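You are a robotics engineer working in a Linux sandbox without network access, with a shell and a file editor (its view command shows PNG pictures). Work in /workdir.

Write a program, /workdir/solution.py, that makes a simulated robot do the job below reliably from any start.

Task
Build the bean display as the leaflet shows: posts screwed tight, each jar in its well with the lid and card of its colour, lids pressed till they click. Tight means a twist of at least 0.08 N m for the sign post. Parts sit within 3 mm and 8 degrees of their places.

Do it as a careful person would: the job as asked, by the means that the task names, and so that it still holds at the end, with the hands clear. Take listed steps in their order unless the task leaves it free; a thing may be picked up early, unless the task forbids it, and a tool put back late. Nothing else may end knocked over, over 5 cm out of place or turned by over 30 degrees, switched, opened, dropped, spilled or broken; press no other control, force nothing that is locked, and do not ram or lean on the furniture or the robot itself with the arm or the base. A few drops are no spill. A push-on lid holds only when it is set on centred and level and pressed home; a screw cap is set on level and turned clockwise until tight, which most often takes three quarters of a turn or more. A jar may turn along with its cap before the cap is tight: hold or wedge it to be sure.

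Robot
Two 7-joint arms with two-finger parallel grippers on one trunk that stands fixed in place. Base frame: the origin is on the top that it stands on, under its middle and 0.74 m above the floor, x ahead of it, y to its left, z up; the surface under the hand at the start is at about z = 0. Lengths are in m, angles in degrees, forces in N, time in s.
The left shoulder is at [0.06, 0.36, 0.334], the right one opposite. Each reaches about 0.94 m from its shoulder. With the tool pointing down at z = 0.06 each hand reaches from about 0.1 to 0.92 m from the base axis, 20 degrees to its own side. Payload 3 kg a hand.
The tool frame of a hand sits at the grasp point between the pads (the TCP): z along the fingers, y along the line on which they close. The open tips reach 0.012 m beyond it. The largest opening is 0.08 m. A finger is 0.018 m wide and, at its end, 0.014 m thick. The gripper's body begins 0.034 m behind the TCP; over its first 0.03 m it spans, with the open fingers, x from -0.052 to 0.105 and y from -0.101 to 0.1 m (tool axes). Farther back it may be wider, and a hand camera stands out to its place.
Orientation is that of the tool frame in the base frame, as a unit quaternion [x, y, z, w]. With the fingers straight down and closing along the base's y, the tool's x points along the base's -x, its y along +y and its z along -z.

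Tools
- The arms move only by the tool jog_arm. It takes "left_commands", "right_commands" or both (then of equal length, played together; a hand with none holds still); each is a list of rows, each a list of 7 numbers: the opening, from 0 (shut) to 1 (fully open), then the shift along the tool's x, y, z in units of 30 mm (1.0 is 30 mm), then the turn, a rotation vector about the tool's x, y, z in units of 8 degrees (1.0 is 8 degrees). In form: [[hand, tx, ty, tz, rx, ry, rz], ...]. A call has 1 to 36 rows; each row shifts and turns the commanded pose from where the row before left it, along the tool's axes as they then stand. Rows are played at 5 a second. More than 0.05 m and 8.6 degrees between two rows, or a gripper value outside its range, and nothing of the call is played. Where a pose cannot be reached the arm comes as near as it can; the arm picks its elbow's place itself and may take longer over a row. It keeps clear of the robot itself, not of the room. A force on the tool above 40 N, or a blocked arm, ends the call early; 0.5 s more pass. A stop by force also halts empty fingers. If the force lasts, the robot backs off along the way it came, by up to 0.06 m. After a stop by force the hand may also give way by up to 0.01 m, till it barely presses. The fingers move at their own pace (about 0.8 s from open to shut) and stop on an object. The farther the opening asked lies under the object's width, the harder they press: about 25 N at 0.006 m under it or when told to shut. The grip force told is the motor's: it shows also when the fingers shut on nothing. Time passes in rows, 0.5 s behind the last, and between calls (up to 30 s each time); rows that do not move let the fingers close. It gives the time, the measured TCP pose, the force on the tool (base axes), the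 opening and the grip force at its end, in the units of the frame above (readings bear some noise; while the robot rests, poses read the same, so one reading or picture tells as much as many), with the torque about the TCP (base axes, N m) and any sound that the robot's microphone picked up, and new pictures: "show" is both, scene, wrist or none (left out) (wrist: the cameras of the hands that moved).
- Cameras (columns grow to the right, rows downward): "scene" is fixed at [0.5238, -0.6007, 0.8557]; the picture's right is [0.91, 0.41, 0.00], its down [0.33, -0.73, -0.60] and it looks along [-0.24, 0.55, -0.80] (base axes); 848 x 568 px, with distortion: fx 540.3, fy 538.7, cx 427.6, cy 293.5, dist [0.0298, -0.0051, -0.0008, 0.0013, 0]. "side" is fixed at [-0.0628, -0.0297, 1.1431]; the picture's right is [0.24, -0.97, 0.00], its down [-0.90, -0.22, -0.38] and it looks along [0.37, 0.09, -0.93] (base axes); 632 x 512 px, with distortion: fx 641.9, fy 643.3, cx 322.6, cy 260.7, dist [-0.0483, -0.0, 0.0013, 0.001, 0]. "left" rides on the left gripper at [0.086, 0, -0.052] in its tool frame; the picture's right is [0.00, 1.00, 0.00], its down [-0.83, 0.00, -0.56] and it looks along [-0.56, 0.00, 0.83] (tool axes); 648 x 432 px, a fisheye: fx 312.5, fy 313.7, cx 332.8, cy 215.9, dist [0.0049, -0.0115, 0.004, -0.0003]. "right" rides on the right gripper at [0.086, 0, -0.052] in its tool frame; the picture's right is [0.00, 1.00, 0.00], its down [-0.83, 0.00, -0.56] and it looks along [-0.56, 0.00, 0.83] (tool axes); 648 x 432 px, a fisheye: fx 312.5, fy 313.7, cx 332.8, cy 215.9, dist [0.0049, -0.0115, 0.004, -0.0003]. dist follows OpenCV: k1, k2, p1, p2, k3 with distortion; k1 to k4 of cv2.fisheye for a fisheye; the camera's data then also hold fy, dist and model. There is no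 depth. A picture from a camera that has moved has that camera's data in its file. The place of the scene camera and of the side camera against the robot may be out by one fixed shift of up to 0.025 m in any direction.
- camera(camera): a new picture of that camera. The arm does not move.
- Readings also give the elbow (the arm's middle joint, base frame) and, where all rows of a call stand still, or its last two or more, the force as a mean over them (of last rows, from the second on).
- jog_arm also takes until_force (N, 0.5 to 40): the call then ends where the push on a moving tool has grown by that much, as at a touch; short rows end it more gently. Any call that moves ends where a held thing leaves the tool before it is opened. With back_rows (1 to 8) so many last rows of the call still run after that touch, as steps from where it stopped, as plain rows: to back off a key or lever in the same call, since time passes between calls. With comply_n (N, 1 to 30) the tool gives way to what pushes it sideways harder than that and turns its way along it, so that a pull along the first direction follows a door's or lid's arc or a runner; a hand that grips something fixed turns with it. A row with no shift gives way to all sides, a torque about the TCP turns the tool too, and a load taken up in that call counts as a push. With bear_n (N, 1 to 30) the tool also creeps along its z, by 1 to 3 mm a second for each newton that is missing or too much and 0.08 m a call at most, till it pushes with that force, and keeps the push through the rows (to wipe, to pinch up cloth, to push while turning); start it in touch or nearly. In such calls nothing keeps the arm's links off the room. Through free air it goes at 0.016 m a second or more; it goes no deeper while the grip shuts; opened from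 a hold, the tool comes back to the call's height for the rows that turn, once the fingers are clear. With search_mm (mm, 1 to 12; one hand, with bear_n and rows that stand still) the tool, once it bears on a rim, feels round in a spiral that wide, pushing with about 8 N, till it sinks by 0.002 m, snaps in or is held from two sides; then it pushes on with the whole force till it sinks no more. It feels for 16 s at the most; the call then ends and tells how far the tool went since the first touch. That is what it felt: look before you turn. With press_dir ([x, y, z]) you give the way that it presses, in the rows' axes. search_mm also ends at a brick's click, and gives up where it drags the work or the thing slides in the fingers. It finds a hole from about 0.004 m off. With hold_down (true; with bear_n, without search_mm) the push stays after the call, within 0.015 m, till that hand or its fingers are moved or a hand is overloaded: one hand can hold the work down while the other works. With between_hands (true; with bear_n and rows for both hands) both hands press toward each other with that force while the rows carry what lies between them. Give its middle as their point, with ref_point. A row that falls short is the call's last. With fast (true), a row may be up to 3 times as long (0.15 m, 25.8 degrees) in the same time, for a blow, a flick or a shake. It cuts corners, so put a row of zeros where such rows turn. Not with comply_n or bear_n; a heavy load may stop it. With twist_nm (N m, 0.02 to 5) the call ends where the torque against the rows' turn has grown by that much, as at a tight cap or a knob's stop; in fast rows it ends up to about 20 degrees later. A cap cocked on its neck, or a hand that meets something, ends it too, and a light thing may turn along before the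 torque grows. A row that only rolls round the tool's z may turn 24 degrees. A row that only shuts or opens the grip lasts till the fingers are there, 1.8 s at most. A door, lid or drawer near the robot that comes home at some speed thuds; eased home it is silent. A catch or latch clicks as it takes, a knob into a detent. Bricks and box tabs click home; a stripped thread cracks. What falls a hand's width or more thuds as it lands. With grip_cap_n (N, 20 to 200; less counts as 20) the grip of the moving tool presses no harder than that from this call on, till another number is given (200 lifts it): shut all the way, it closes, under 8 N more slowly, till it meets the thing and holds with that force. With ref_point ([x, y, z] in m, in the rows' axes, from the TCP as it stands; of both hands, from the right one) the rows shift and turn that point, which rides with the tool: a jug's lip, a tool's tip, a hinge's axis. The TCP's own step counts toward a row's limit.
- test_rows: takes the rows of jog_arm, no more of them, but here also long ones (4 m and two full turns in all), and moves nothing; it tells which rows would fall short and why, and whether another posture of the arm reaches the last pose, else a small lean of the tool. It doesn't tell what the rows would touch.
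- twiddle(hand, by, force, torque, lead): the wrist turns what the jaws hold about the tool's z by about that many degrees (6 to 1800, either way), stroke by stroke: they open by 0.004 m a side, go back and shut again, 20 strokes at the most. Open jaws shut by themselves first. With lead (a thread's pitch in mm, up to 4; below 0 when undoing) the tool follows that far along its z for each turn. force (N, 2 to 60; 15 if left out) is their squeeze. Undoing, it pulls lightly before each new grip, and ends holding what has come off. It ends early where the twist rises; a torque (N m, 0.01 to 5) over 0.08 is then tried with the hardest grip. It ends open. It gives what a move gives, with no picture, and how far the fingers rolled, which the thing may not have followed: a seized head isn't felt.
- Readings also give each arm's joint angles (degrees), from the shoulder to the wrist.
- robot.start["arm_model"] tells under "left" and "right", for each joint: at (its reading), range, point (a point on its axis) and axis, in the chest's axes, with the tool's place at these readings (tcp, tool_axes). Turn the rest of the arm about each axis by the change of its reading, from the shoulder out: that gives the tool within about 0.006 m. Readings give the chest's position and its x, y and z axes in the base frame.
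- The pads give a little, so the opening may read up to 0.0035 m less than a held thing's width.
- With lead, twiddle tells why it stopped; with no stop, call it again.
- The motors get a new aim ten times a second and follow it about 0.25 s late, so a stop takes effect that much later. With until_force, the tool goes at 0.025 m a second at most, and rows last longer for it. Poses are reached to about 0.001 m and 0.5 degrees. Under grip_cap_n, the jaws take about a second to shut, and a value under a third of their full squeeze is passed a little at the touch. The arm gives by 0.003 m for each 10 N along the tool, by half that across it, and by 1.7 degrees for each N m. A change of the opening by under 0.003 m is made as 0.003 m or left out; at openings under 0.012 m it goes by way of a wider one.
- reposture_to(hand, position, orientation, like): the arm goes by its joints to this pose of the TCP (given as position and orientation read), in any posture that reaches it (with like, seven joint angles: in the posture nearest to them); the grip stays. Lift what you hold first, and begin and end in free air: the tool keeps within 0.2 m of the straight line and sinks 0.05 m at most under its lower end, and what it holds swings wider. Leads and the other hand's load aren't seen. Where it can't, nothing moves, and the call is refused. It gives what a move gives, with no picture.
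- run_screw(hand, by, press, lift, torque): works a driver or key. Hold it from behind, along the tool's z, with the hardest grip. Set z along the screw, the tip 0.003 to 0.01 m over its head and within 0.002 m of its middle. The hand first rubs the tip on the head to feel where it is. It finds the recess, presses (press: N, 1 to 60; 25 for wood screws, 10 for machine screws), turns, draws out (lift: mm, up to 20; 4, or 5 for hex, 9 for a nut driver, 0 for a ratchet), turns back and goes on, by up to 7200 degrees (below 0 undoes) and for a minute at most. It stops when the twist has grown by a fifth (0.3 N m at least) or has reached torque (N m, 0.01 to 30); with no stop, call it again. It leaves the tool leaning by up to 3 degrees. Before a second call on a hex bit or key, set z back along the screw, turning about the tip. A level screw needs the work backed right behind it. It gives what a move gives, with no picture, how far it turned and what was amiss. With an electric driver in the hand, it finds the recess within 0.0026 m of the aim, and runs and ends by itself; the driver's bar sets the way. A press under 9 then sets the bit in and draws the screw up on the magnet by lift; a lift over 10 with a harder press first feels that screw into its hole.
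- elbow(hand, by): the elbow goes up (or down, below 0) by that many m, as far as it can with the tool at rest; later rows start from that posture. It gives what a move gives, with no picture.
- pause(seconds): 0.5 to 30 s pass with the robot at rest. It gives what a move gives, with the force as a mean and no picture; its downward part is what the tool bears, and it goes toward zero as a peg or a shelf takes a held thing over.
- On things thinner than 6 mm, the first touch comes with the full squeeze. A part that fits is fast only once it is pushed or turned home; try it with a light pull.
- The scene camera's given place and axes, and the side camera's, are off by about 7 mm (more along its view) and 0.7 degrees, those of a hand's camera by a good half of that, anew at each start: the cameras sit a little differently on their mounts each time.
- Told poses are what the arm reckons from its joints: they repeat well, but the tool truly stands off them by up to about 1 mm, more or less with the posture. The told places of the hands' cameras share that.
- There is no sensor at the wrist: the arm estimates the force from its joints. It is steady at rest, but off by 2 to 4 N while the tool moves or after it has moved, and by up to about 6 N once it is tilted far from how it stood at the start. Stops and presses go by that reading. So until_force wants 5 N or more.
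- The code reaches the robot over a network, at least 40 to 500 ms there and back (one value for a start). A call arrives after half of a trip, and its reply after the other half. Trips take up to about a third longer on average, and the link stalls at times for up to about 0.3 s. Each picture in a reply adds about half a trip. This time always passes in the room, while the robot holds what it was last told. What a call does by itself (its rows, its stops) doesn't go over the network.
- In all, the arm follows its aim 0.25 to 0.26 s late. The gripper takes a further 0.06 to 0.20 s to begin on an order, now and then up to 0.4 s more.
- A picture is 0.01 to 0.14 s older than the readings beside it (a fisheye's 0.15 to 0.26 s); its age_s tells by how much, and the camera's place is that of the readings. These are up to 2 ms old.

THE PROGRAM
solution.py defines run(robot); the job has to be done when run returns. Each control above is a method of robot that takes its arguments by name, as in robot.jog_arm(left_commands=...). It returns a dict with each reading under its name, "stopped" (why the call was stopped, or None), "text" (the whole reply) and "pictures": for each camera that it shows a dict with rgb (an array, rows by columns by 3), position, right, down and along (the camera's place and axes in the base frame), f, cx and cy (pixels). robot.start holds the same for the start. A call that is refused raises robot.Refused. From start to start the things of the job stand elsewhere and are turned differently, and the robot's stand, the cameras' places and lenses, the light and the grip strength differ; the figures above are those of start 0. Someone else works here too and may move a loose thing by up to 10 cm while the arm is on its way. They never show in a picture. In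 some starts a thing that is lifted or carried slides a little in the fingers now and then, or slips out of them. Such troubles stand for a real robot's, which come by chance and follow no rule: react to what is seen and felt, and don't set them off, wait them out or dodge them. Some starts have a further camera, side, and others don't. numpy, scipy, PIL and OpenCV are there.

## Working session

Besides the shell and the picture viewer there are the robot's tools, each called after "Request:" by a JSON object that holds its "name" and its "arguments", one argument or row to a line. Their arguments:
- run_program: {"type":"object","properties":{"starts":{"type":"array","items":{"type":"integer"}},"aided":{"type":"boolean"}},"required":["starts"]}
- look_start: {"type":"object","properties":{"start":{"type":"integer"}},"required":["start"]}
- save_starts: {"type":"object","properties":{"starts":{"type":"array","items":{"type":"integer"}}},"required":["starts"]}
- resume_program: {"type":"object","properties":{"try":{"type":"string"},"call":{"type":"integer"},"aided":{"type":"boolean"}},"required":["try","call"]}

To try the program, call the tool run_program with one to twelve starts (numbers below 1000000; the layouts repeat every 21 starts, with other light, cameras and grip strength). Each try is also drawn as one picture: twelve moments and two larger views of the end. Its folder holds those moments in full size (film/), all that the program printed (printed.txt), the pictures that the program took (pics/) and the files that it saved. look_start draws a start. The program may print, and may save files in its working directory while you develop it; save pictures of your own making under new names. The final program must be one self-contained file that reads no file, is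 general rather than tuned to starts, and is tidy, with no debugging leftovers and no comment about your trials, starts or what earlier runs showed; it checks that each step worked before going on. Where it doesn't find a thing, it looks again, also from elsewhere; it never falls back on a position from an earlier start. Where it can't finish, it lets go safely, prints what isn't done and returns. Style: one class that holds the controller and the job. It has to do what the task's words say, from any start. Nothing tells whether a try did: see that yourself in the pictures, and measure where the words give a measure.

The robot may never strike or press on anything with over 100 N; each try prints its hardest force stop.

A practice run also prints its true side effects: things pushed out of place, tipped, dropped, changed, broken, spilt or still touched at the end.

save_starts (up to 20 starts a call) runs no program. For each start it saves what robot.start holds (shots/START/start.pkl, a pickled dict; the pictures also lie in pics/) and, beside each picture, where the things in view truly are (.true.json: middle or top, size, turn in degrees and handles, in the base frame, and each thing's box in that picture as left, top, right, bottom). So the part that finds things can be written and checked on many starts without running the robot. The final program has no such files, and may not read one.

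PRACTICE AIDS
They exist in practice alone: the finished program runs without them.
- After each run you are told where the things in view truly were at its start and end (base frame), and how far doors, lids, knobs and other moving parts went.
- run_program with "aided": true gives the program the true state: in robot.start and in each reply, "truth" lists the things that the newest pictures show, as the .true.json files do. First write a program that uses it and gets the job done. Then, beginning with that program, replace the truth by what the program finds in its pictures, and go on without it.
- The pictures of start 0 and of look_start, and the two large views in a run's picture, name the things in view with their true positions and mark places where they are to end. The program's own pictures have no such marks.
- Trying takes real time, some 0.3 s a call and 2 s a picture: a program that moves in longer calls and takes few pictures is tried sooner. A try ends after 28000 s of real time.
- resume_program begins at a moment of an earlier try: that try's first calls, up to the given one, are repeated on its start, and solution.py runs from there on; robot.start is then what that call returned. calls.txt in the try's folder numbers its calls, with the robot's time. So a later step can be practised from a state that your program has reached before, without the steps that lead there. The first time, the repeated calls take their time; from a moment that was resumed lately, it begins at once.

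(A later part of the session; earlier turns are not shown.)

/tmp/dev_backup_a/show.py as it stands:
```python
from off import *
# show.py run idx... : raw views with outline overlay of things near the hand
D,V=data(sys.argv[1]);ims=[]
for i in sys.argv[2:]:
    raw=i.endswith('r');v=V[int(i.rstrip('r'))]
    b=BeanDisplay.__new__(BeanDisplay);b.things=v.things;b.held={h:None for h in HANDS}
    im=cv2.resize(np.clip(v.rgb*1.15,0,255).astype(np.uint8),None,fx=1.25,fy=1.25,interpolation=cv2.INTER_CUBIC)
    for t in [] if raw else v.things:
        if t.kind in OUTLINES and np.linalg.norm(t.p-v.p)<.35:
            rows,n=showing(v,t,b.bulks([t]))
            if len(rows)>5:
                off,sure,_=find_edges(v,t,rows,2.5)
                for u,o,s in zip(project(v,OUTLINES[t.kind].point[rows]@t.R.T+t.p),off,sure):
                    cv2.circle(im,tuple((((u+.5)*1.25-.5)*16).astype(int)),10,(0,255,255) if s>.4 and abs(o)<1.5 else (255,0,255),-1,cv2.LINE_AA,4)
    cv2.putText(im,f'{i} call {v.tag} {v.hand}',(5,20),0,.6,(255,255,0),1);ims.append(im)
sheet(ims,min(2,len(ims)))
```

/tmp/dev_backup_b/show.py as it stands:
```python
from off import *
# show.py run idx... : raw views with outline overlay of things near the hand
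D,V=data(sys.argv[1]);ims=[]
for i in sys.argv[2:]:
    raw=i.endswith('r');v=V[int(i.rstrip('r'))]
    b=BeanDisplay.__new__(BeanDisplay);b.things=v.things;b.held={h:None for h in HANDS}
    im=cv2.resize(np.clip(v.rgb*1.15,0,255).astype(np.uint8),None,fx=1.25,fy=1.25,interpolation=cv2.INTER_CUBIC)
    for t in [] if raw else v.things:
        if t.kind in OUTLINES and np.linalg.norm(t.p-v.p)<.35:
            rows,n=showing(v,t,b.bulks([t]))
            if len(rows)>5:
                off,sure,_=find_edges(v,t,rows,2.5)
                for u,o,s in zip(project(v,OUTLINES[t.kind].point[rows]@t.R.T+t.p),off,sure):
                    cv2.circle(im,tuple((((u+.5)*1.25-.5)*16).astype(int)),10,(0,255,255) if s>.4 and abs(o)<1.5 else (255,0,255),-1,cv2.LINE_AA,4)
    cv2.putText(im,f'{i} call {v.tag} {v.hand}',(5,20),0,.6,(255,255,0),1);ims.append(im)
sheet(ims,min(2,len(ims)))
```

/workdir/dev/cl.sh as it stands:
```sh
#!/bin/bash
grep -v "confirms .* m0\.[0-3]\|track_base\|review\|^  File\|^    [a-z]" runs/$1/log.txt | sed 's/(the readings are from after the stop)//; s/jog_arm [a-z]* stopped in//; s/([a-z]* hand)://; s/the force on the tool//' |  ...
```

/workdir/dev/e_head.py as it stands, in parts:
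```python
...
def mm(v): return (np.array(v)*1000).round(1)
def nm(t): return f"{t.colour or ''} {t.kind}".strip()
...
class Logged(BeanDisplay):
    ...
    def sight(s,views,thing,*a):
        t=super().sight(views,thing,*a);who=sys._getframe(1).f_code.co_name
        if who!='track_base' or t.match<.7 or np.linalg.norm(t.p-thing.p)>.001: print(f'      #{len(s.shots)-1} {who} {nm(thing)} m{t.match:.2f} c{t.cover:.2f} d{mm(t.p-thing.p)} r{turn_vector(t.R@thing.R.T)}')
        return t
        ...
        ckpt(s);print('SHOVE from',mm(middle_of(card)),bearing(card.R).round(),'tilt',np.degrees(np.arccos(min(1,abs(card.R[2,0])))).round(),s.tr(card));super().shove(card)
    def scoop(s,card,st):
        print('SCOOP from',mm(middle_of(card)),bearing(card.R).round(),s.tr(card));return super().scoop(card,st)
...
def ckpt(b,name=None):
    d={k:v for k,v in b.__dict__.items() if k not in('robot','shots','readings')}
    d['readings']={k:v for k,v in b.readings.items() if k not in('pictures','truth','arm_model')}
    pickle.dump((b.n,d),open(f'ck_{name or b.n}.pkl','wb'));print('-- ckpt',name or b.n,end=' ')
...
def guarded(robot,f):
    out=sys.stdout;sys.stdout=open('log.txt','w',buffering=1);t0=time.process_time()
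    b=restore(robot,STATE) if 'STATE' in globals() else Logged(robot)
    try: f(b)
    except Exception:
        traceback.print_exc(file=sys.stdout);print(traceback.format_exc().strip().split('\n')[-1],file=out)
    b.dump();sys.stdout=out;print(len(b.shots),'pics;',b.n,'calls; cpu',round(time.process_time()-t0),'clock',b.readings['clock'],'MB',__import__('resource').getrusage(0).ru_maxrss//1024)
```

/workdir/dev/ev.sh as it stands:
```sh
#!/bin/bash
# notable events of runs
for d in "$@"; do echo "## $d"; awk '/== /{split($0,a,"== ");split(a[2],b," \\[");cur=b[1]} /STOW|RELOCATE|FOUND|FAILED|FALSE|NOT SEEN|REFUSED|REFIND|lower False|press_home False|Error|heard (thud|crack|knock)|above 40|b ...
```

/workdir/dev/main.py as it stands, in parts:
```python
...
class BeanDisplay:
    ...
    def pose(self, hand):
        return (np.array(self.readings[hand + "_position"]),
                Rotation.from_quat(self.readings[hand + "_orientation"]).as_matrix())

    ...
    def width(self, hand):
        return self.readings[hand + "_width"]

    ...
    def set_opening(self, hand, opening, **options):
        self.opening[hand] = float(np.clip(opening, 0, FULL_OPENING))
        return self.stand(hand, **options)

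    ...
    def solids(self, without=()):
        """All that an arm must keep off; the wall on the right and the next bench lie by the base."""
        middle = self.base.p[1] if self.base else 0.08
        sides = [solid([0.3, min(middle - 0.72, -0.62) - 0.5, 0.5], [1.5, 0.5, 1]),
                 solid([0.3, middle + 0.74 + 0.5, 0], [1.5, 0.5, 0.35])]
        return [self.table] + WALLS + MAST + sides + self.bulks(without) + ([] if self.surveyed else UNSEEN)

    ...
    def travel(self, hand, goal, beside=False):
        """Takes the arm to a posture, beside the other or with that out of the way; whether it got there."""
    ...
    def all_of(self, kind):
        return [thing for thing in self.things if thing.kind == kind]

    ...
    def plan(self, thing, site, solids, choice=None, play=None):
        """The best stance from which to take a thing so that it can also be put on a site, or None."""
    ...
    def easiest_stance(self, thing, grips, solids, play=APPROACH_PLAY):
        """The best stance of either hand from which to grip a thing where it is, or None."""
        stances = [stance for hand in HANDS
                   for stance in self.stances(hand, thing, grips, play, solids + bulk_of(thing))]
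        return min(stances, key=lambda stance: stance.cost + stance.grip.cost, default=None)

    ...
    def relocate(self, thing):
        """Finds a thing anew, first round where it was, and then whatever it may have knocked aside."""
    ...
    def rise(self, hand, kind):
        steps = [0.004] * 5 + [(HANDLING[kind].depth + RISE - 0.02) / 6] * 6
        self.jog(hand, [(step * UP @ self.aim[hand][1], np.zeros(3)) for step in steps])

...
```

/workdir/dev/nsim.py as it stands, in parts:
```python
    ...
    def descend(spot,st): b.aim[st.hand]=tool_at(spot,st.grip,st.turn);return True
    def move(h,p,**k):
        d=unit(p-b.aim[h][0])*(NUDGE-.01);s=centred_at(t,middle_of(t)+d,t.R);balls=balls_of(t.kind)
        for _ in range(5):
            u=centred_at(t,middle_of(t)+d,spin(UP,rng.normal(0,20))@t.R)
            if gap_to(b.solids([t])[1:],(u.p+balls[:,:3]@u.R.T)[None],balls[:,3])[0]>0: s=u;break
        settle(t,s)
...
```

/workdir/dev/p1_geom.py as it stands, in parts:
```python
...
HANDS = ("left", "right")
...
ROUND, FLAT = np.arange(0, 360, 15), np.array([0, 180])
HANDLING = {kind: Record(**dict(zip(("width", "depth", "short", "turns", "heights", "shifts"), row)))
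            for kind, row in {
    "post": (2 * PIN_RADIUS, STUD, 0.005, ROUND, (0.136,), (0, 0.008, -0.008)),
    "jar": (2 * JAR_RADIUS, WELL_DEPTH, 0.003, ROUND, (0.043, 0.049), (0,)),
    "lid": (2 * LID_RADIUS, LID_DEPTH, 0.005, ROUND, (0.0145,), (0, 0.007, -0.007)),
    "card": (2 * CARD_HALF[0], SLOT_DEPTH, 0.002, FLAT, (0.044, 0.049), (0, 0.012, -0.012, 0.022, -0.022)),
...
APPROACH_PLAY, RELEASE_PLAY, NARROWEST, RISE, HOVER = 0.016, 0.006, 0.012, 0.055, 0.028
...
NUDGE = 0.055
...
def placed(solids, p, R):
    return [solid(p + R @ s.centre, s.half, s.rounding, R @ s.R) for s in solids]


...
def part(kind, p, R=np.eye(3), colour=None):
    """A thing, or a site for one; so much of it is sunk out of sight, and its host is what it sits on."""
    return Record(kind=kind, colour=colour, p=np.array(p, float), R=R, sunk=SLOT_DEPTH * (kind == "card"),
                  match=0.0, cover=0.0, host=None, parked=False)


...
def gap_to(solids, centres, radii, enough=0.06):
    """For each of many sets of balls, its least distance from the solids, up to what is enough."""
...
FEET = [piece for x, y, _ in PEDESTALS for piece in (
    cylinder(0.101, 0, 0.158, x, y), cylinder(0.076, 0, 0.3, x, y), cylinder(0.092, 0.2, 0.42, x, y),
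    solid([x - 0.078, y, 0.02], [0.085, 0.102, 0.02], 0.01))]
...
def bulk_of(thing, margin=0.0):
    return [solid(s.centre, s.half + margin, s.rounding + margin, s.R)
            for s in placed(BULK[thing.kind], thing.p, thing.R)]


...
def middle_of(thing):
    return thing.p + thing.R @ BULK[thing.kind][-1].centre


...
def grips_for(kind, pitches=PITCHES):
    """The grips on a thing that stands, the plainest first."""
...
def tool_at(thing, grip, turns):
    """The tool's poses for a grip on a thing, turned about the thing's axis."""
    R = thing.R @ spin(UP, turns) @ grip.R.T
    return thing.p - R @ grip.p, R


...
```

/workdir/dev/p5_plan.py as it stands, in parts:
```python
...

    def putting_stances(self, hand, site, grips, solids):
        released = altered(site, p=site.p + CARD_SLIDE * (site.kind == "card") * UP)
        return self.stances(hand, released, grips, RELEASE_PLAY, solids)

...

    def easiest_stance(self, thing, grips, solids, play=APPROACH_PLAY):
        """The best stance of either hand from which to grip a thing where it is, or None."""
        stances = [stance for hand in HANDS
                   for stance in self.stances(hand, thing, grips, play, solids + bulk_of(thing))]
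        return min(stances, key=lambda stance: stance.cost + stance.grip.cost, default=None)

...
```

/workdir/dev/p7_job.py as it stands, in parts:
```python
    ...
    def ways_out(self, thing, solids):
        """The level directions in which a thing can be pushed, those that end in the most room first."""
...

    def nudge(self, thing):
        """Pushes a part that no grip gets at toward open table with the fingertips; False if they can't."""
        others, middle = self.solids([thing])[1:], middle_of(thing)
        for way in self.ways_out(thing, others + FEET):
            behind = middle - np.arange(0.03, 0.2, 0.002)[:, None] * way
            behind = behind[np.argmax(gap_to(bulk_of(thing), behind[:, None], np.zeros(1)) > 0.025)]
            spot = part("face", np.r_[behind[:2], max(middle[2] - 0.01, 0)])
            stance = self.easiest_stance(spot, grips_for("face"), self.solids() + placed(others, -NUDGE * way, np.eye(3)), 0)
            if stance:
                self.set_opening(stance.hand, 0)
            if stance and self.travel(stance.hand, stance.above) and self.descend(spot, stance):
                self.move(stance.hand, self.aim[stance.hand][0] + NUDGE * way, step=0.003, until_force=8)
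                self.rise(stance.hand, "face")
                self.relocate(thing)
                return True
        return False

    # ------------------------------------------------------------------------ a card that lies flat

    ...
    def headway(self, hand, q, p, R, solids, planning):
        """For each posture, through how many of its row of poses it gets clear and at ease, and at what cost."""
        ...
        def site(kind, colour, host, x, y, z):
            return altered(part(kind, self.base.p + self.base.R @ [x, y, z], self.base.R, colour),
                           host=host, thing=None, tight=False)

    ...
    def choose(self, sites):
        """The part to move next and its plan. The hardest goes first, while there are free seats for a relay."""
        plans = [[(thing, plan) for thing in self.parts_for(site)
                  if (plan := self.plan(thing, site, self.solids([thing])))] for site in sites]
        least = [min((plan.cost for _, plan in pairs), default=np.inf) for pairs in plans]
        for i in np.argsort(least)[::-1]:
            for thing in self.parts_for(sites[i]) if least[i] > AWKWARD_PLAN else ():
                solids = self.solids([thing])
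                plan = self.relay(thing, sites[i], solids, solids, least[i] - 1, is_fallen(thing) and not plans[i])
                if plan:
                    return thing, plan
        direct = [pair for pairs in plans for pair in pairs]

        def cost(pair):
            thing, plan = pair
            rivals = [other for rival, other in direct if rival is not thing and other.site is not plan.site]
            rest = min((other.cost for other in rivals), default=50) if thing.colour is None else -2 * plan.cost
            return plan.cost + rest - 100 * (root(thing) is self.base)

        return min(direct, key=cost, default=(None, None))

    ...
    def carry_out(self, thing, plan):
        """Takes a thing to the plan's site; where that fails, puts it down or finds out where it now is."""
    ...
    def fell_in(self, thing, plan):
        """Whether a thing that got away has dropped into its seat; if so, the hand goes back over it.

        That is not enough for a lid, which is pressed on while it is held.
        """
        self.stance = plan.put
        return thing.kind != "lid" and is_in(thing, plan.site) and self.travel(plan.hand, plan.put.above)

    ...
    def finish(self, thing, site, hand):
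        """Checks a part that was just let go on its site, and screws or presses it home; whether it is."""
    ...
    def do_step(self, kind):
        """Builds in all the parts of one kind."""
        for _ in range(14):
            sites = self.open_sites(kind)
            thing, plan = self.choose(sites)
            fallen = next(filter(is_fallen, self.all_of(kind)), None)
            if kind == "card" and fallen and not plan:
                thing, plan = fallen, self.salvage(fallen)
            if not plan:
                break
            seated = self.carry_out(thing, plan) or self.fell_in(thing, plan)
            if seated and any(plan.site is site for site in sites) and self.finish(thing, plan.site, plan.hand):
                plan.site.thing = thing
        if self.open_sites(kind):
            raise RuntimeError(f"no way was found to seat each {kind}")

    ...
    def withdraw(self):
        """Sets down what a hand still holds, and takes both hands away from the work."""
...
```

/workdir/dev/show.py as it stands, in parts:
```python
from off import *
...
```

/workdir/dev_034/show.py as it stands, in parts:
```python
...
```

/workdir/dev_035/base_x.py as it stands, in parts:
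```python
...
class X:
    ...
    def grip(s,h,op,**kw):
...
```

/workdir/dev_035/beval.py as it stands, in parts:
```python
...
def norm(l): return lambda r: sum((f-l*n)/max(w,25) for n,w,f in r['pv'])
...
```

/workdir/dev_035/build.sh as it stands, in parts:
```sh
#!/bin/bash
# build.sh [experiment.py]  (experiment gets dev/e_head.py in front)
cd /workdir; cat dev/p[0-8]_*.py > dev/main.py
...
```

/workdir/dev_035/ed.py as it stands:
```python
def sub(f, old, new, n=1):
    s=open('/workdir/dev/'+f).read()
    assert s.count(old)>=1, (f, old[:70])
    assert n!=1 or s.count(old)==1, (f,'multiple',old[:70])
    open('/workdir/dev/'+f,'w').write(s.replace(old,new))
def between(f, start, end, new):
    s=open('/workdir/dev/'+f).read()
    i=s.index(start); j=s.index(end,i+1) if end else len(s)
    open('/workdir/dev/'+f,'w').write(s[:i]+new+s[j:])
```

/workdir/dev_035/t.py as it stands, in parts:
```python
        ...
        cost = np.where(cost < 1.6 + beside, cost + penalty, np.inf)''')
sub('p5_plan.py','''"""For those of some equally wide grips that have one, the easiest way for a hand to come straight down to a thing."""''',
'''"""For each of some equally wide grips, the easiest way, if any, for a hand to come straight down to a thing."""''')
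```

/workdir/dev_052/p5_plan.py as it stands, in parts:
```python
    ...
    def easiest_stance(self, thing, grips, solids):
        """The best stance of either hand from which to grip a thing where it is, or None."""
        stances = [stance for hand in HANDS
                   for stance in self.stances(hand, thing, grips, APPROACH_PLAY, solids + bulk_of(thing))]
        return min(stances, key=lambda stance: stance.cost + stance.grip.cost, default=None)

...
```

```bash
cd /workdir/dev; python3 - <<'E'
from ed import *
sub('p7_job.py','''            if not plan:
                break
            seated = self.carry_out(thing, plan) or self.fell_in(thing, plan)
            if seated and any(plan.site is site for site in sites) and self.finish(thing, plan.site, plan.hand):
                plan.site.thing = thing
''','''            if plan:
                seated = self.carry_out(thing, plan) or self.fell_in(thing, plan)
                if seated and any(plan.site is site for site in sites) and self.finish(thing, plan.site, plan.hand):
                    plan.site.thing = thing
            elif HANDLING[kind].turns is FLAT or not any(
                    self.nudge(thing) for thing in self.all_of(kind) if thing.host is None):
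                break
''')
sub('p7_job.py','''            stance = self.easiest_stance(spot, grips_for("face"), self.solids() + placed(others, -NUDGE * way, np.eye(3)), 0)
''','''            met_later = placed(others, -NUDGE * way, np.eye(3))
            stance = self.easiest_stance(spot, grips_for("face"), self.solids() + met_later, 0)
''')
E
cat > exp.py <<'E'
def run(robot):
    def f(b):
        try:
            b.readings.update(robot.start);b.aim={h:b.pose(h) for h in HANDS};b.opening={h:b.width(h) for h in HANDS};b.trail={h:[] for h in HANDS};b.watcher=None;b.n=272
            t=[t for t in b.all_of('jar') if t.colour=='red'][0]
            b.relocate(t);b.do_step('jar');print('DONE')
        finally:
            b.withdraw()
    guarded(robot,f)
E
cd ..; tail -3 runs/053_start125/calls.txt | cut -c1-120; dev/res.sh 053_start125 245 dev/exp.py
```

```text
270 731.1 s reposture_to
271 732.1 s jog_arm
272 751.6 s reposture_to
resume at call 245
```

Request:
{"name": "resume_program", "arguments": {
  "try": "053_start125",
  "call": 272
}}

```text
start 125: the program ran to its end; ended at 1232 s after 219 calls; force stops 0; side effects: none; picture: runs/054_start125/film.png
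truly, at the start (base frame, m): house blend jar middle [0.113, 0.159, 0.031], turned 83.0 degrees; house blend card middle [0.25, -0.344, 0.028], turned -96.0 degrees; highland coffee jar middle [0.306, 0.513, 0.031], turned -30.0 degrees; highland coffee card middle [0.258, -0.265, 0.028], turned -96.0 degrees; filter coffee jar middle [0.183, 0.292, 0.031], turned -20.0 degrees; filter coffee card middle [0.306, -0.35, 0.028], turned -96.0 degrees; valley coffee jar middle [0.263, 0.42, 0.031], turned 37.0 degrees; valley coffee card middle [0.314, -0.271, 0.028], turned -96.0 degrees; brass finial middle [0.405, 0.183, 0.013], turned -33.0 degrees; brass finial middle [0.427, -0.077, 0.013], turned -3.0 degrees; header sign middle [0.358, 0.03, 0.023], turned -90.0 degrees; jar lid middle [0.035, -0.202, 0.008], turned 139.0 degrees; jar lid middle [0.433, 0.09, 0.008], turned -132.0 degrees; jar lid middle [0.564, -0.309, 0.008], turned 176.0 degrees; jar lid middle [0.397, -0.234, 0.008], turned 130.0 degrees; sign post middle [0.377, 0.335, 0.09], turned -111.0 degrees
truly, at the end (base frame, m): house blend jar middle [0.194, 0.287, 0.025], turned 159.0 degrees; house blend card middle [0.25, -0.344, 0.028], turned -96.0 degrees; highland coffee jar middle [0.259, 0.072, 0.045], turned -120.0 degrees; highland coffee card middle [0.258, -0.265, 0.028], turned -96.0 degrees; filter coffee jar middle [0.259, -0.013, 0.045], turned 85.0 degrees; filter coffee card middle [0.306, -0.35, 0.028], turned -96.0 degrees; valley coffee jar middle [0.259, -0.095, 0.045], turned -158.0 degrees; valley coffee card middle [0.314, -0.271, 0.028], turned -96.0 degrees; brass finial middle [0.405, 0.183, 0.013], turned -33.0 degrees; brass finial middle [0.427, -0.077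, 0.013], turned -3.0 degrees; header sign middle [0.358, 0.03, 0.023], turned -90.0 degrees; jar lid middle [0.035, -0.202, 0.008], turned 139.0 degrees; jar lid middle [0.433, 0.09, 0.008], turned -132.0 degrees; jar lid middle [0.564, -0.309, 0.008], turned 176.0 degrees; jar lid middle [0.397, -0.234, 0.008], turned 130.0 degrees; sign post middle [0.299, -0.135, 0.1], turned -133.0 degrees
RuntimeError: no way was found to seat each jar
31 pics; 491 calls; cpu 91 clock 1231.5 MB 134
```

```bash
cd /workdir; dev/cl.sh 054_start125 | head -70; python3 dev/show.py 054_start125 5 8
```

```text
   RELOCATE red jar
   FOUND [35.2 31.9 25.4] lean 90.0 0.0
   [287] SHORT right by [-23.2 -23.5   1. ] [-0.05 -0.02  0.16] at [157.9 250.3  32.8] q [ 76.6  37.6   4.1 120.1   1.9   7.6 -12.6] | []
   RELOCATE red jar
      #4 confirms red jar m0.96 c2.00 d[5.2 5.9 0. ] r[-0.   -0.   -3.19]
   FOUND [5.2 5.9 0. ] lean 90.0 0.96
   [300] SHORT right by [-30.3 -30.8   0.5] [-0.14  0.09 -0.07] at [159.  249.8  32.3] q [ 77.   37.7   3.8 120.1   3.4   7.7 -13.6] | []
   RELOCATE red jar
      #6 confirms red jar m0.98 c2.00 d[0.1 0.2 0. ] r[-0.   -0.   -0.09]
   FOUND [0.1 0.2 0. ] lean 90.0 0.98
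   [316] SHORT right by [-30.  -31.1   0.1] [0.03 0.06 0.17] at [159.4 249.6  31.9] q [ 76.1  37.8   4.5 120.1   1.7   7.4 -12.6] | []
   RELOCATE red jar
      #8 confirms red jar m0.98 c2.00 d[-0.1 -0.1  0. ] r[-0.  -0.  -0.1]
   FOUND [-0.1 -0.1  0. ] lean 90.0 0.98
   [331] SHORT right by [-30.7 -30.5  -0.2] [-0.13 -0.08 -0.01] at [158.7 250.1  31.6] q [ 77.   37.7   3.7 120.    2.4   7.7 -12.7] | []
   RELOCATE red jar
      #10 confirms red jar m0.98 c2.00 d[-0.1 -0.   0. ] r[0.   0.   0.01]
   FOUND [-0.1 -0.   0. ] lean 90.0 0.98
   [346] SHORT right by [-30.3 -30.6   0.5] [-0.14 -0.21 -0.27] at [159.  250.   32.3] q [ 77.1  37.7   3.6 120.    2.    7.7 -12.1] | []
   RELOCATE red jar
      #12 confirms red jar m0.98 c2.00 d[-0.1  0.5  0. ] r[-0.   -0.   -0.21]
   FOUND [-0.1  0.5  0. ] lean 90.0 0.98
   [361] SHORT right by [-30.8 -30.6  -0.1] [-0.05 -0.02  0.16] at [158.5 250.4  31.7] q [ 76.4  37.8   4.2 120.    1.6   7.6 -12.4] | []
   RELOCATE red jar
      #14 confirms red jar m0.98 c2.00 d[ 0.  -0.2  0. ] r[0.   0.   0.05]
   FOUND [ 0.  -0.2  0. ] lean 90.0 0.98
   [376] SHORT right by [-30.7 -31.1   0.3] [-0.05  0.18 -0.14] at [158.6 249.7  32.1] q [ 76.5  37.7   4.2 120.1   2.5   7.7 -12.8] | []
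   RELOCATE red jar
      #16 confirms red jar m0.95 c2.00 d[0.1 0.2 0. ] r[-0.  -0.  -0.2]
   FOUND [0.1 0.2 0. ] lean 90.0 0.95
   [391] SHORT right by [-31.1 -31.3  -0.1] [ 0.03 -0.06 -0.17] at [158.4 249.7  31.7] q [ 76.9  37.7   3.8 120.2   1.8   7.4 -12.1] | []
   RELOCATE red jar
      #18 confirms red jar m0.98 c2.00 d[ 0.1 -0.1  0. ] r[0.   0.   0.06]
   FOUND [ 0.1 -0.1  0. ] lean 90.0 0.98
   [406] SHORT right by [-30.9 -31.1   0.5] [-0.14  0.07  0.09] at [158.7 249.8  32.3] q [ 76.3  37.7   4.2 120.    1.9   7.8 -12.6] | []
   RELOCATE red jar
      #20 confirms red jar m0.98 c2.00 d[-0.3  0.1  0. ] r[0.   0.   0.26]
   FOUND [-0.3  0.1  0. ] lean 90.0 0.98
   [421] SHORT right by [-30.9 -30.7   0.4] [ 0.19 -0.06 -0.17] at [158.3 250.3  32.2] q [ 76.7  37.7   4.  120.2   1.5   7.2 -11.9] | []
   RELOCATE red jar
      #22 confirms red jar m0.96 c2.00 d[0.3 0.  0. ] r[-0.   -0.   -0.24]
   FOUND [0.3 0.  0. ] lean 90.0 0.96
   [436] SHORT right by [-30.9 -30.7   0.5] [-0.05 -0.    0.  ] at [158.7 250.3  32.3] q [ 76.5  37.7   4.1 120.    1.7   7.7 -12.2] | []
   RELOCATE red jar
      #24 confirms red jar m0.97 c2.00 d[-0.1 -0.4  0. ] r[0. 0. 0.]
   FOUND [-0.1 -0.4  0. ] lean 90.0 0.97
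   [451] SHORT right by [-30.9 -30.6   0.1] [-0.05 -0.    0.  ] at [158.7 250.   31.9] q [ 76.2  37.7   4.3 120.1   0.7   7.7 -11.5] | []
   RELOCATE red jar
      #26 confirms red jar m0.98 c2.00 d[-0.4  0.3  0. ] r[0.   0.   0.14]
   FOUND [-0.4  0.3  0. ] lean 90.0 0.98
   [466] SHORT right by [-31.1 -31.4   0.3] [-0.05  0.18 -0.14] at [158.  249.5  32.1] q [ 76.7  37.6   4.1 120.2   2.4   7.5 -12.6] | []
   RELOCATE red jar
      #28 confirms red jar m0.98 c2.00 d[ 0.3 -0.   0. ] r[-0.   -0.   -0.11]
   FOUND [ 0.3 -0.   0. ] lean 90.0 0.98
   [481] SHORT right by [-30.8 -31.3   0.2] [ 0.03 -0.08 -0.01] at [158.6 249.6  32. ] q [ 76.8  37.7   3.8 120.2   1.8   7.4 -12.2] | []
   RELOCATE red jar
      #30 confirms red jar m0.98 c2.00 d[-0.  0.  0.] r[-0.   -0.   -0.01]
   FOUND [-0.  0.  0.] lean 90.0 0.98
Traceback (most recent call last):
RuntimeError: no way was found to seat each jar
```

View /workdir/runs/054_start125/film.png

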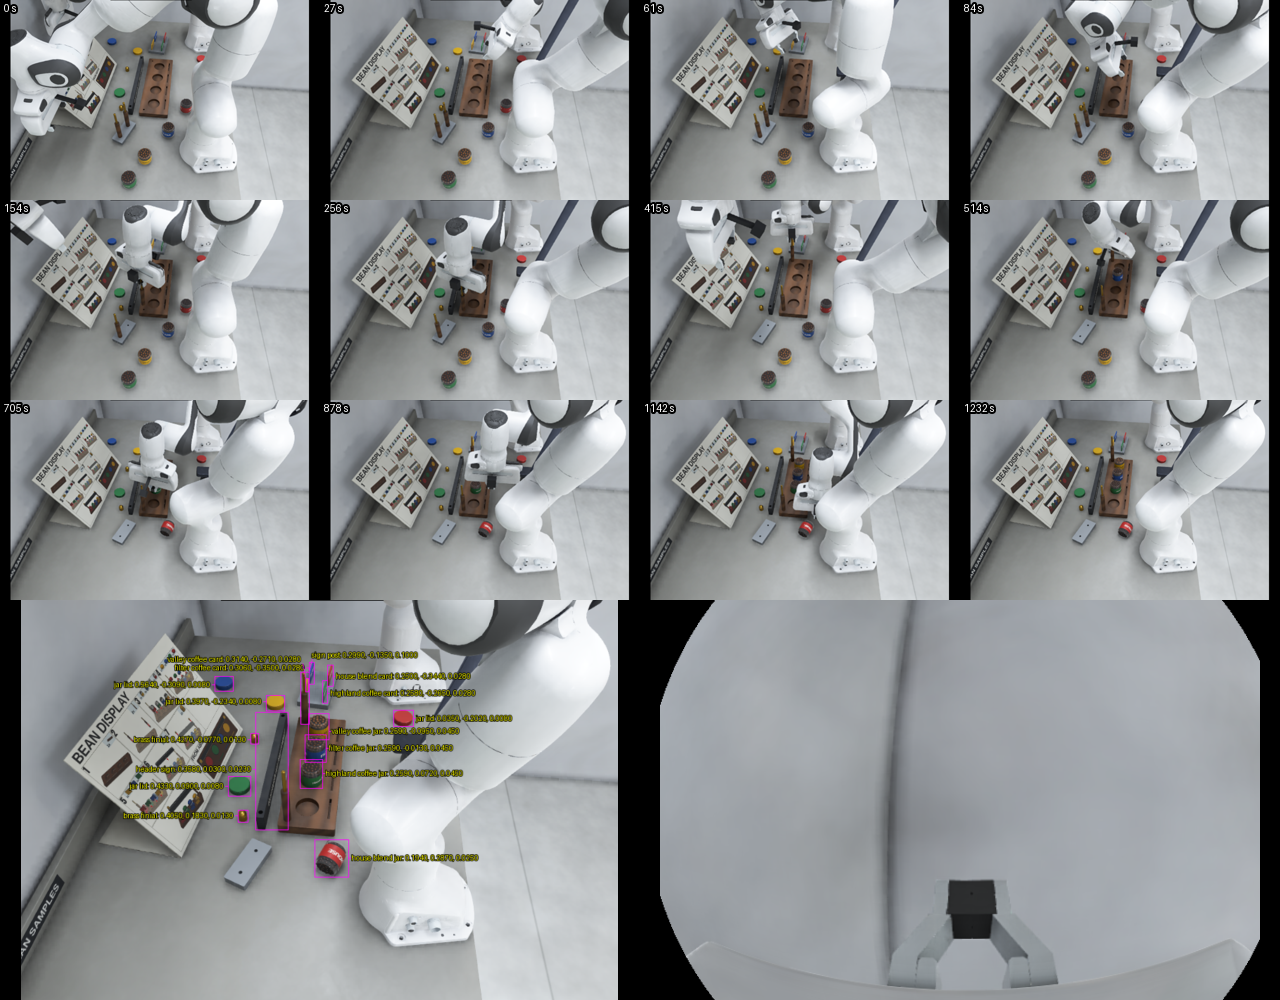

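```bash
cd /workdir/dev; python3 - <<'E'
from ed import *
between('p7_job.py','    def nudge(self, thing):','    # ------------------------------------------------------------------------ a card that lies flat','''    def pushes(self, thing):
        """The spots behind a thing, each with a stance and a direction, from which the fingertips can push it out."""
        solids, middle = self.solids([thing]), middle_of(thing)
        for way in self.ways_out(thing, solids[1:] + FEET):
            behind = middle - np.arange(0.03, 0.2, 0.002)[:, None] * way
            behind = behind[np.argmax(gap_to(bulk_of(thing), behind[:, None], np.zeros(1)) > 0.025)]
            spot = part("face", np.r_[behind[:2], max(middle[2] - 0.01, 0)])
            met = self.solids() + placed(solids[1:] + FEET[::4], -NUDGE * way, np.eye(3))
            stances = [stance for hand in HANDS for stance in self.stances(hand, spot, grips_for("face"), 0, met)]
            for stance in sorted(stances, key=lambda stance: stance.cost + stance.grip.cost):
                p, R = tool_at(spot, stance.grip, np.full((1, 6), stance.turn))
                p = p + np.linspace(0, NUDGE, 6)[:, None] * way
                if self.headway(stance.hand, stance.below[None], p, R, solids, planning=False)[0][0] == 6:
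                    yield spot, stance, way

    def nudge(self, thing):
        """Pushes a part that no grip gets at toward open table; whether it moved."""
        start = middle_of(thing)
        for spot, stance, way in itertools.islice(self.pushes(thing), 4):
            hand = stance.hand
            self.set_opening(hand, 0)
            if self.travel(hand, stance.above) and self.descend(spot, stance):
                self.move(hand, self.aim[hand][0] + NUDGE * way, step=0.003, until_force=8)
                self.rise(hand, "face")
                self.relocate(thing)
            if np.linalg.norm(middle_of(thing) - start) > 0.003:
                return True
        return False

''')
sub('p5_plan.py','grips, solids, play=APPROACH_PLAY):','grips, solids):')
sub('p5_plan.py','self.stances(hand, thing, grips, play, solids + bulk_of(thing))]','self.stances(hand, thing, grips, APPROACH_PLAY, solids + bulk_of(thing))]')
E
cd ..; dev/res.sh 053_start125 245 dev/exp.py;  cd dev; timeout 560 python3 nsim.py 0 > out/s0.txt 2>&1 & timeout 560 python3 nsim.py 1 > out/s1.txt 2>&1; wait; cat out/s0.txt out/s1.txt | sort -k2 | tr '\n' ';'
```

```text
resume at call 245
112/596 finial 90 STUCK 1 1s;126/557 finial 90 STUCK 1 2s;124/546 finial 90 STUCK 1 3s;129/622 finial 90 STUCK 1 4s;128/525 finial 90 STUCK 1 6s;116/54 finial 90 ok 1 1s;113/557 finial 90 ok 1 2s;123/571 finial 90 ok 1 6s;127/618 finial 90 ok 2 7s;116/649 finial 90 ok 3 10s;119/616 finial 90 ok 5 15s;130/126 jar 90 STUCK 1 1s;125 jar 90 ok 1 5s;113/180 jar 90 ok 1 7s;118/280 lid 0 STUCK 1 1s;128/273 lid 180 STUCK 1 0s;116/280 lid 180 STUCK 1 1s;130/340 lid 180 STUCK 1 1s;127/340 lid 180 STUCK 1 6s;131/589 lid 180 no 5 17s;123/260 lid 180 ok 1 3s;122/270 lid 180 ok 1 5s;113/266 lid 180 ok 1 8s;126/350 lid 180 ok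 2 11s;122/300 lid 180 ok 2 9s;121/68 post 90 STUCK 1 0s;125/54 post 90 STUCK 1 0s;129/117 post 90 STUCK 1 1s;127/120 post 90 STUCK 2 2s;114/72 post 90 ok 1 1s;118/52 post 90 ok 1 1s;115/66 post 90 ok 1 2s;126/53 post 90 ok 2 6s;
```

```bash
cd /workdir/dev; python3 - <<'E'
from ed import *
sub('p7_job.py','p, R, solids, planning=False)[0][0] == 6','p, R, solids, planning=True)[0][0] == 6')
E
cd ..; dev/res.sh 053_start125 245 dev/exp.py;  cd dev; timeout 560 python3 nsim.py 0 > out/s0.txt 2>&1 & timeout 560 python3 nsim.py 1 > out/s1.txt 2>&1; wait; cat out/s0.txt out/s1.txt | sort -k2 | tr '\n' ';'
```

```text
resume at call 245
112/596 finial 90 STUCK 1 1s;126/557 finial 90 STUCK 1 2s;124/546 finial 90 STUCK 1 3s;129/622 finial 90 STUCK 1 4s;127/618 finial 90 STUCK 3 12s;128/525 finial 90 no 5 36s;113/557 finial 90 ok 1 2s;123/571 finial 90 ok 1 5s;116/54 finial 90 ok 2 9s;116/649 finial 90 ok 4 15s;119/616 finial 90 ok 5 18s;130/126 jar 90 STUCK 1 1s;125 jar 90 ok 1 8s;113/180 jar 90 ok 1 9s;118/280 lid 0 STUCK 1 1s;128/273 lid 180 STUCK 1 0s;113/266 lid 180 STUCK 3 16s;130/340 lid 180 no 5 19s;131/589 lid 180 no 5 23s;116/280 lid 180 no 5 26s;127/340 lid 180 no 5 28s;123/260 lid 180 ok 1 3s;122/270 lid 180 ok 1 5s;122/300 lid 180 ok 2 9s;126/350 lid 180 ok 2 9s;115/66 post 90 STUCK 1 0s;121/68 post 90 STUCK 1 0s;125/54 post 90 STUCK 1 0s;127/120 post 90 STUCK 1 0s;129/117 post 90 STUCK 1 1s;114/72 post 90 ok 1 1s;118/52 post 90 ok 1 1s;126/53 post 90 ok 3 9s;
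```

Request:
{"name": "resume_program", "arguments": {
  "try": "053_start125",
  "call": 272
}}

```text
start 125: the program ran to its end; ended at 977 s after 110 calls; force stops 0; side effects: none; picture: runs/055_start125/film.png
truly, at the start (base frame, m): house blend jar middle [0.113, 0.159, 0.031], turned 83.0 degrees; house blend card middle [0.25, -0.344, 0.028], turned -96.0 degrees; highland coffee jar middle [0.306, 0.513, 0.031], turned -30.0 degrees; highland coffee card middle [0.258, -0.265, 0.028], turned -96.0 degrees; filter coffee jar middle [0.183, 0.292, 0.031], turned -20.0 degrees; filter coffee card middle [0.306, -0.35, 0.028], turned -96.0 degrees; valley coffee jar middle [0.263, 0.42, 0.031], turned 37.0 degrees; valley coffee card middle [0.314, -0.271, 0.028], turned -96.0 degrees; brass finial middle [0.405, 0.183, 0.013], turned -33.0 degrees; brass finial middle [0.427, -0.077, 0.013], turned -3.0 degrees; header sign middle [0.358, 0.03, 0.023], turned -90.0 degrees; jar lid middle [0.035, -0.202, 0.008], turned 139.0 degrees; jar lid middle [0.433, 0.09, 0.008], turned -132.0 degrees; jar lid middle [0.564, -0.309, 0.008], turned 176.0 degrees; jar lid middle [0.397, -0.234, 0.008], turned 130.0 degrees; sign post middle [0.377, 0.335, 0.09], turned -111.0 degrees
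truly, at the end (base frame, m): house blend jar middle [0.259, 0.155, 0.045], turned 131.0 degrees; house blend card middle [0.25, -0.344, 0.028], turned -96.0 degrees; highland coffee jar middle [0.259, 0.072, 0.045], turned -120.0 degrees; highland coffee card middle [0.258, -0.265, 0.028], turned -96.0 degrees; filter coffee jar middle [0.259, -0.013, 0.045], turned 85.0 degrees; filter coffee card middle [0.306, -0.35, 0.028], turned -96.0 degrees; valley coffee jar middle [0.259, -0.095, 0.045], turned -158.0 degrees; valley coffee card middle [0.314, -0.271, 0.028], turned -96.0 degrees; brass finial middle [0.405, 0.183, 0.013], turned -33.0 degrees; brass finial middle [0.427, -0.077, 0.013], turned -3.0 degrees; header sign middle [0.358, 0.03, 0.023], turned -90.0 degrees; jar lid middle [0.035, -0.202, 0.008], turned 139.0 degrees; jar lid middle [0.433, 0.09, 0.008], turned -132.0 degrees; jar lid middle [0.564, -0.309, 0.008], turned 176.0 degrees; jar lid middle [0.397, -0.234, 0.008], turned 130.0 degrees; sign post middle [0.299, -0.135, 0.1], turned -133.0 degrees
23 pics; 382 calls; cpu 28 clock 976.7 MB 146
```

```bash
cd /workdir; dev/cl.sh 055_start125 | head -40; python3 - <<'E'
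import sys;sys.path.insert(0,'dev')
from ed import *
sub('e_head.py','''    def scoop(s,card,st):''','''    def nudge(s,t):
        ckpt(s);print('NUDGE',nm(t),mm(middle_of(t)),t.R[:,2]);r=super().nudge(t);print('   NUDGED',r,mm(middle_of(t)));return r
    def note_shove(s,views):
        p=s.base.p;super().note_shove(views)
        if s.base.p is not p: print('   BASE SHOVED',mm(s.base.p-p))
    def scoop(s,card,st):''')
sub('e_head.py',"if who!='track_base' or t.match<.7 or np.linalg.norm(t.p-thing.p)>.001:","if who!='note_shove' and (who!='track_base' or t.match<.7 or np.linalg.norm(t.p-thing.p)>.001):")
sub('ev.sh','STOW|','STOW|NUDGE|SHOVED|')
E
dev/build.sh dev/e_mix.py
```

```text
   RELOCATE red jar
   FOUND [35.3 32.9 25.4] lean 90.0 0.0
   RELOCATE red jar
   FOUND [19.  41.1 -0. ] lean 90.0 0.0
-- ckpt 301 == red jar [197.1 292.8  25.4] -> [469.  429.6  25.4] left pitch 0 grip [14.  0. 31.] cost 8.2 t=810 cpu=17
      #6 confirms red jar m1.00 c1.00 d[0.4 0.3 0. ] r[-0.    0.    0.33]
      #8 note_shove base m0.21 c0.02 d[-0. -0.  0.] r[0. 0. 0.]
      #8 note_shove base m0.00 c0.00 d[-0.  -3.2  0. ] r[0.   0.   0.12]
      #8 take_aim v2 m0.93 c2.00 d[-0.2  0.6 -0. ] r0.1 lean89.8
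   [322]  row 13  FORCE [500.4 425.3  38.9] [ 1.4 -0.7  0.8]
   [322] lower True off [0.2 0.6 0.8] F [ 1.4 -0.7  0.8] w 0.0619
      #10 note_shove base m0.00 c0.00 d[0. 0. 0.] r[0. 0. 0.]
      #10 note_shove base m0.00 c0.00 d[0. 0. 0.] r[0. 0. 0.]
      #10 seen_in v2 m0.91 c2.00 d[-0.3 -0.3 -0.1] r0.1 lean89.7
-- ckpt 326 == red jar [469.  429.6  25.4] -> [500.  429.6   0. ] left pitch 78 grip [-0. -0. 49.] cost 4.7 t=866 cpu=24
      #11 confirms red jar m0.87 c1.00 d[-2.2 -1.5  0. ] r[ 0.    0.   -0.25]
      #13 note_shove base m0.92 c0.35 d[0.1 0.1 0. ] r[ 0.    0.   -0.01]
      #13 note_shove base m0.91 c0.35 d[0.  0.3 0. ] r[ 0.    0.   -0.11]
      #13 take_aim v2 m1.00 c0.83 d[-0.4  0.2 -0. ] r0.3 lean0.3
   [345] lower True off [-0.4 -0.6 -1.5] F [ 2.9 -0.1 -1.9] w 0.0499
      #15 note_shove base m0.73 c0.39 d[0. 0. 0.] r[ 0.    0.   -0.01]
      #15 note_shove base m0.76 c0.38 d[-0.2 -0.7  0. ] r[ 0.    0.   -0.18]
      #15 seen_in v2 m0.96 c0.83 d[ 0.  -0.1  0.3] r0.1 lean0.4
-- ckpt 349 == red jar [500.  429.6   0. ] -> [259.6 155.8  14. ] left pitch 15 grip [-0. -0. 43.] cost 2.6 t=914 cpu=26
      #16 confirms red jar m1.00 c1.00 d[-0.2 -1.2  0. ] r[0. 0. 0.]
      #18 note_shove base m0.93 c0.52 d[ 0.  -0.3  0. ] r[0.   0.   0.03]
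      #18 note_shove base m0.95 c0.51 d[ 0.2 -0.5  0. ] r[0.   0.   0.11]
      #18 take_aim v2 m0.95 c1.76 d[ 0.4 -1.1 -1.1] r0.3 lean0.4
   [370] lower True off [-0.3 -0.2 -1. ] F [1.8 1.9 4.5] w 0.0508
      #20 note_shove base m0.83 c0.42 d[-0.   0.1  0. ] r[0.   0.   0.03]
      #20 note_shove base m0.83 c0.42 d[0.1 0.1 0. ] r[0.   0.   0.08]
      #20 seen_in v2 m0.99 c1.29 d[-0.1 -0.  -0. ] r0.1 lean0.2
      #22 note_shove base m0.97 c0.58 d[0.1 0.4 0. ] r[0.   0.   0.04]
      #22 note_shove base m0.98 c0.59 d[0.2 0.5 0. ] r[0.   0.   0.15]
      #22 finish v2 m0.93 c1.58 d[-0.  -0.4 -1. ] r0.5 lean0.5
DONE
```

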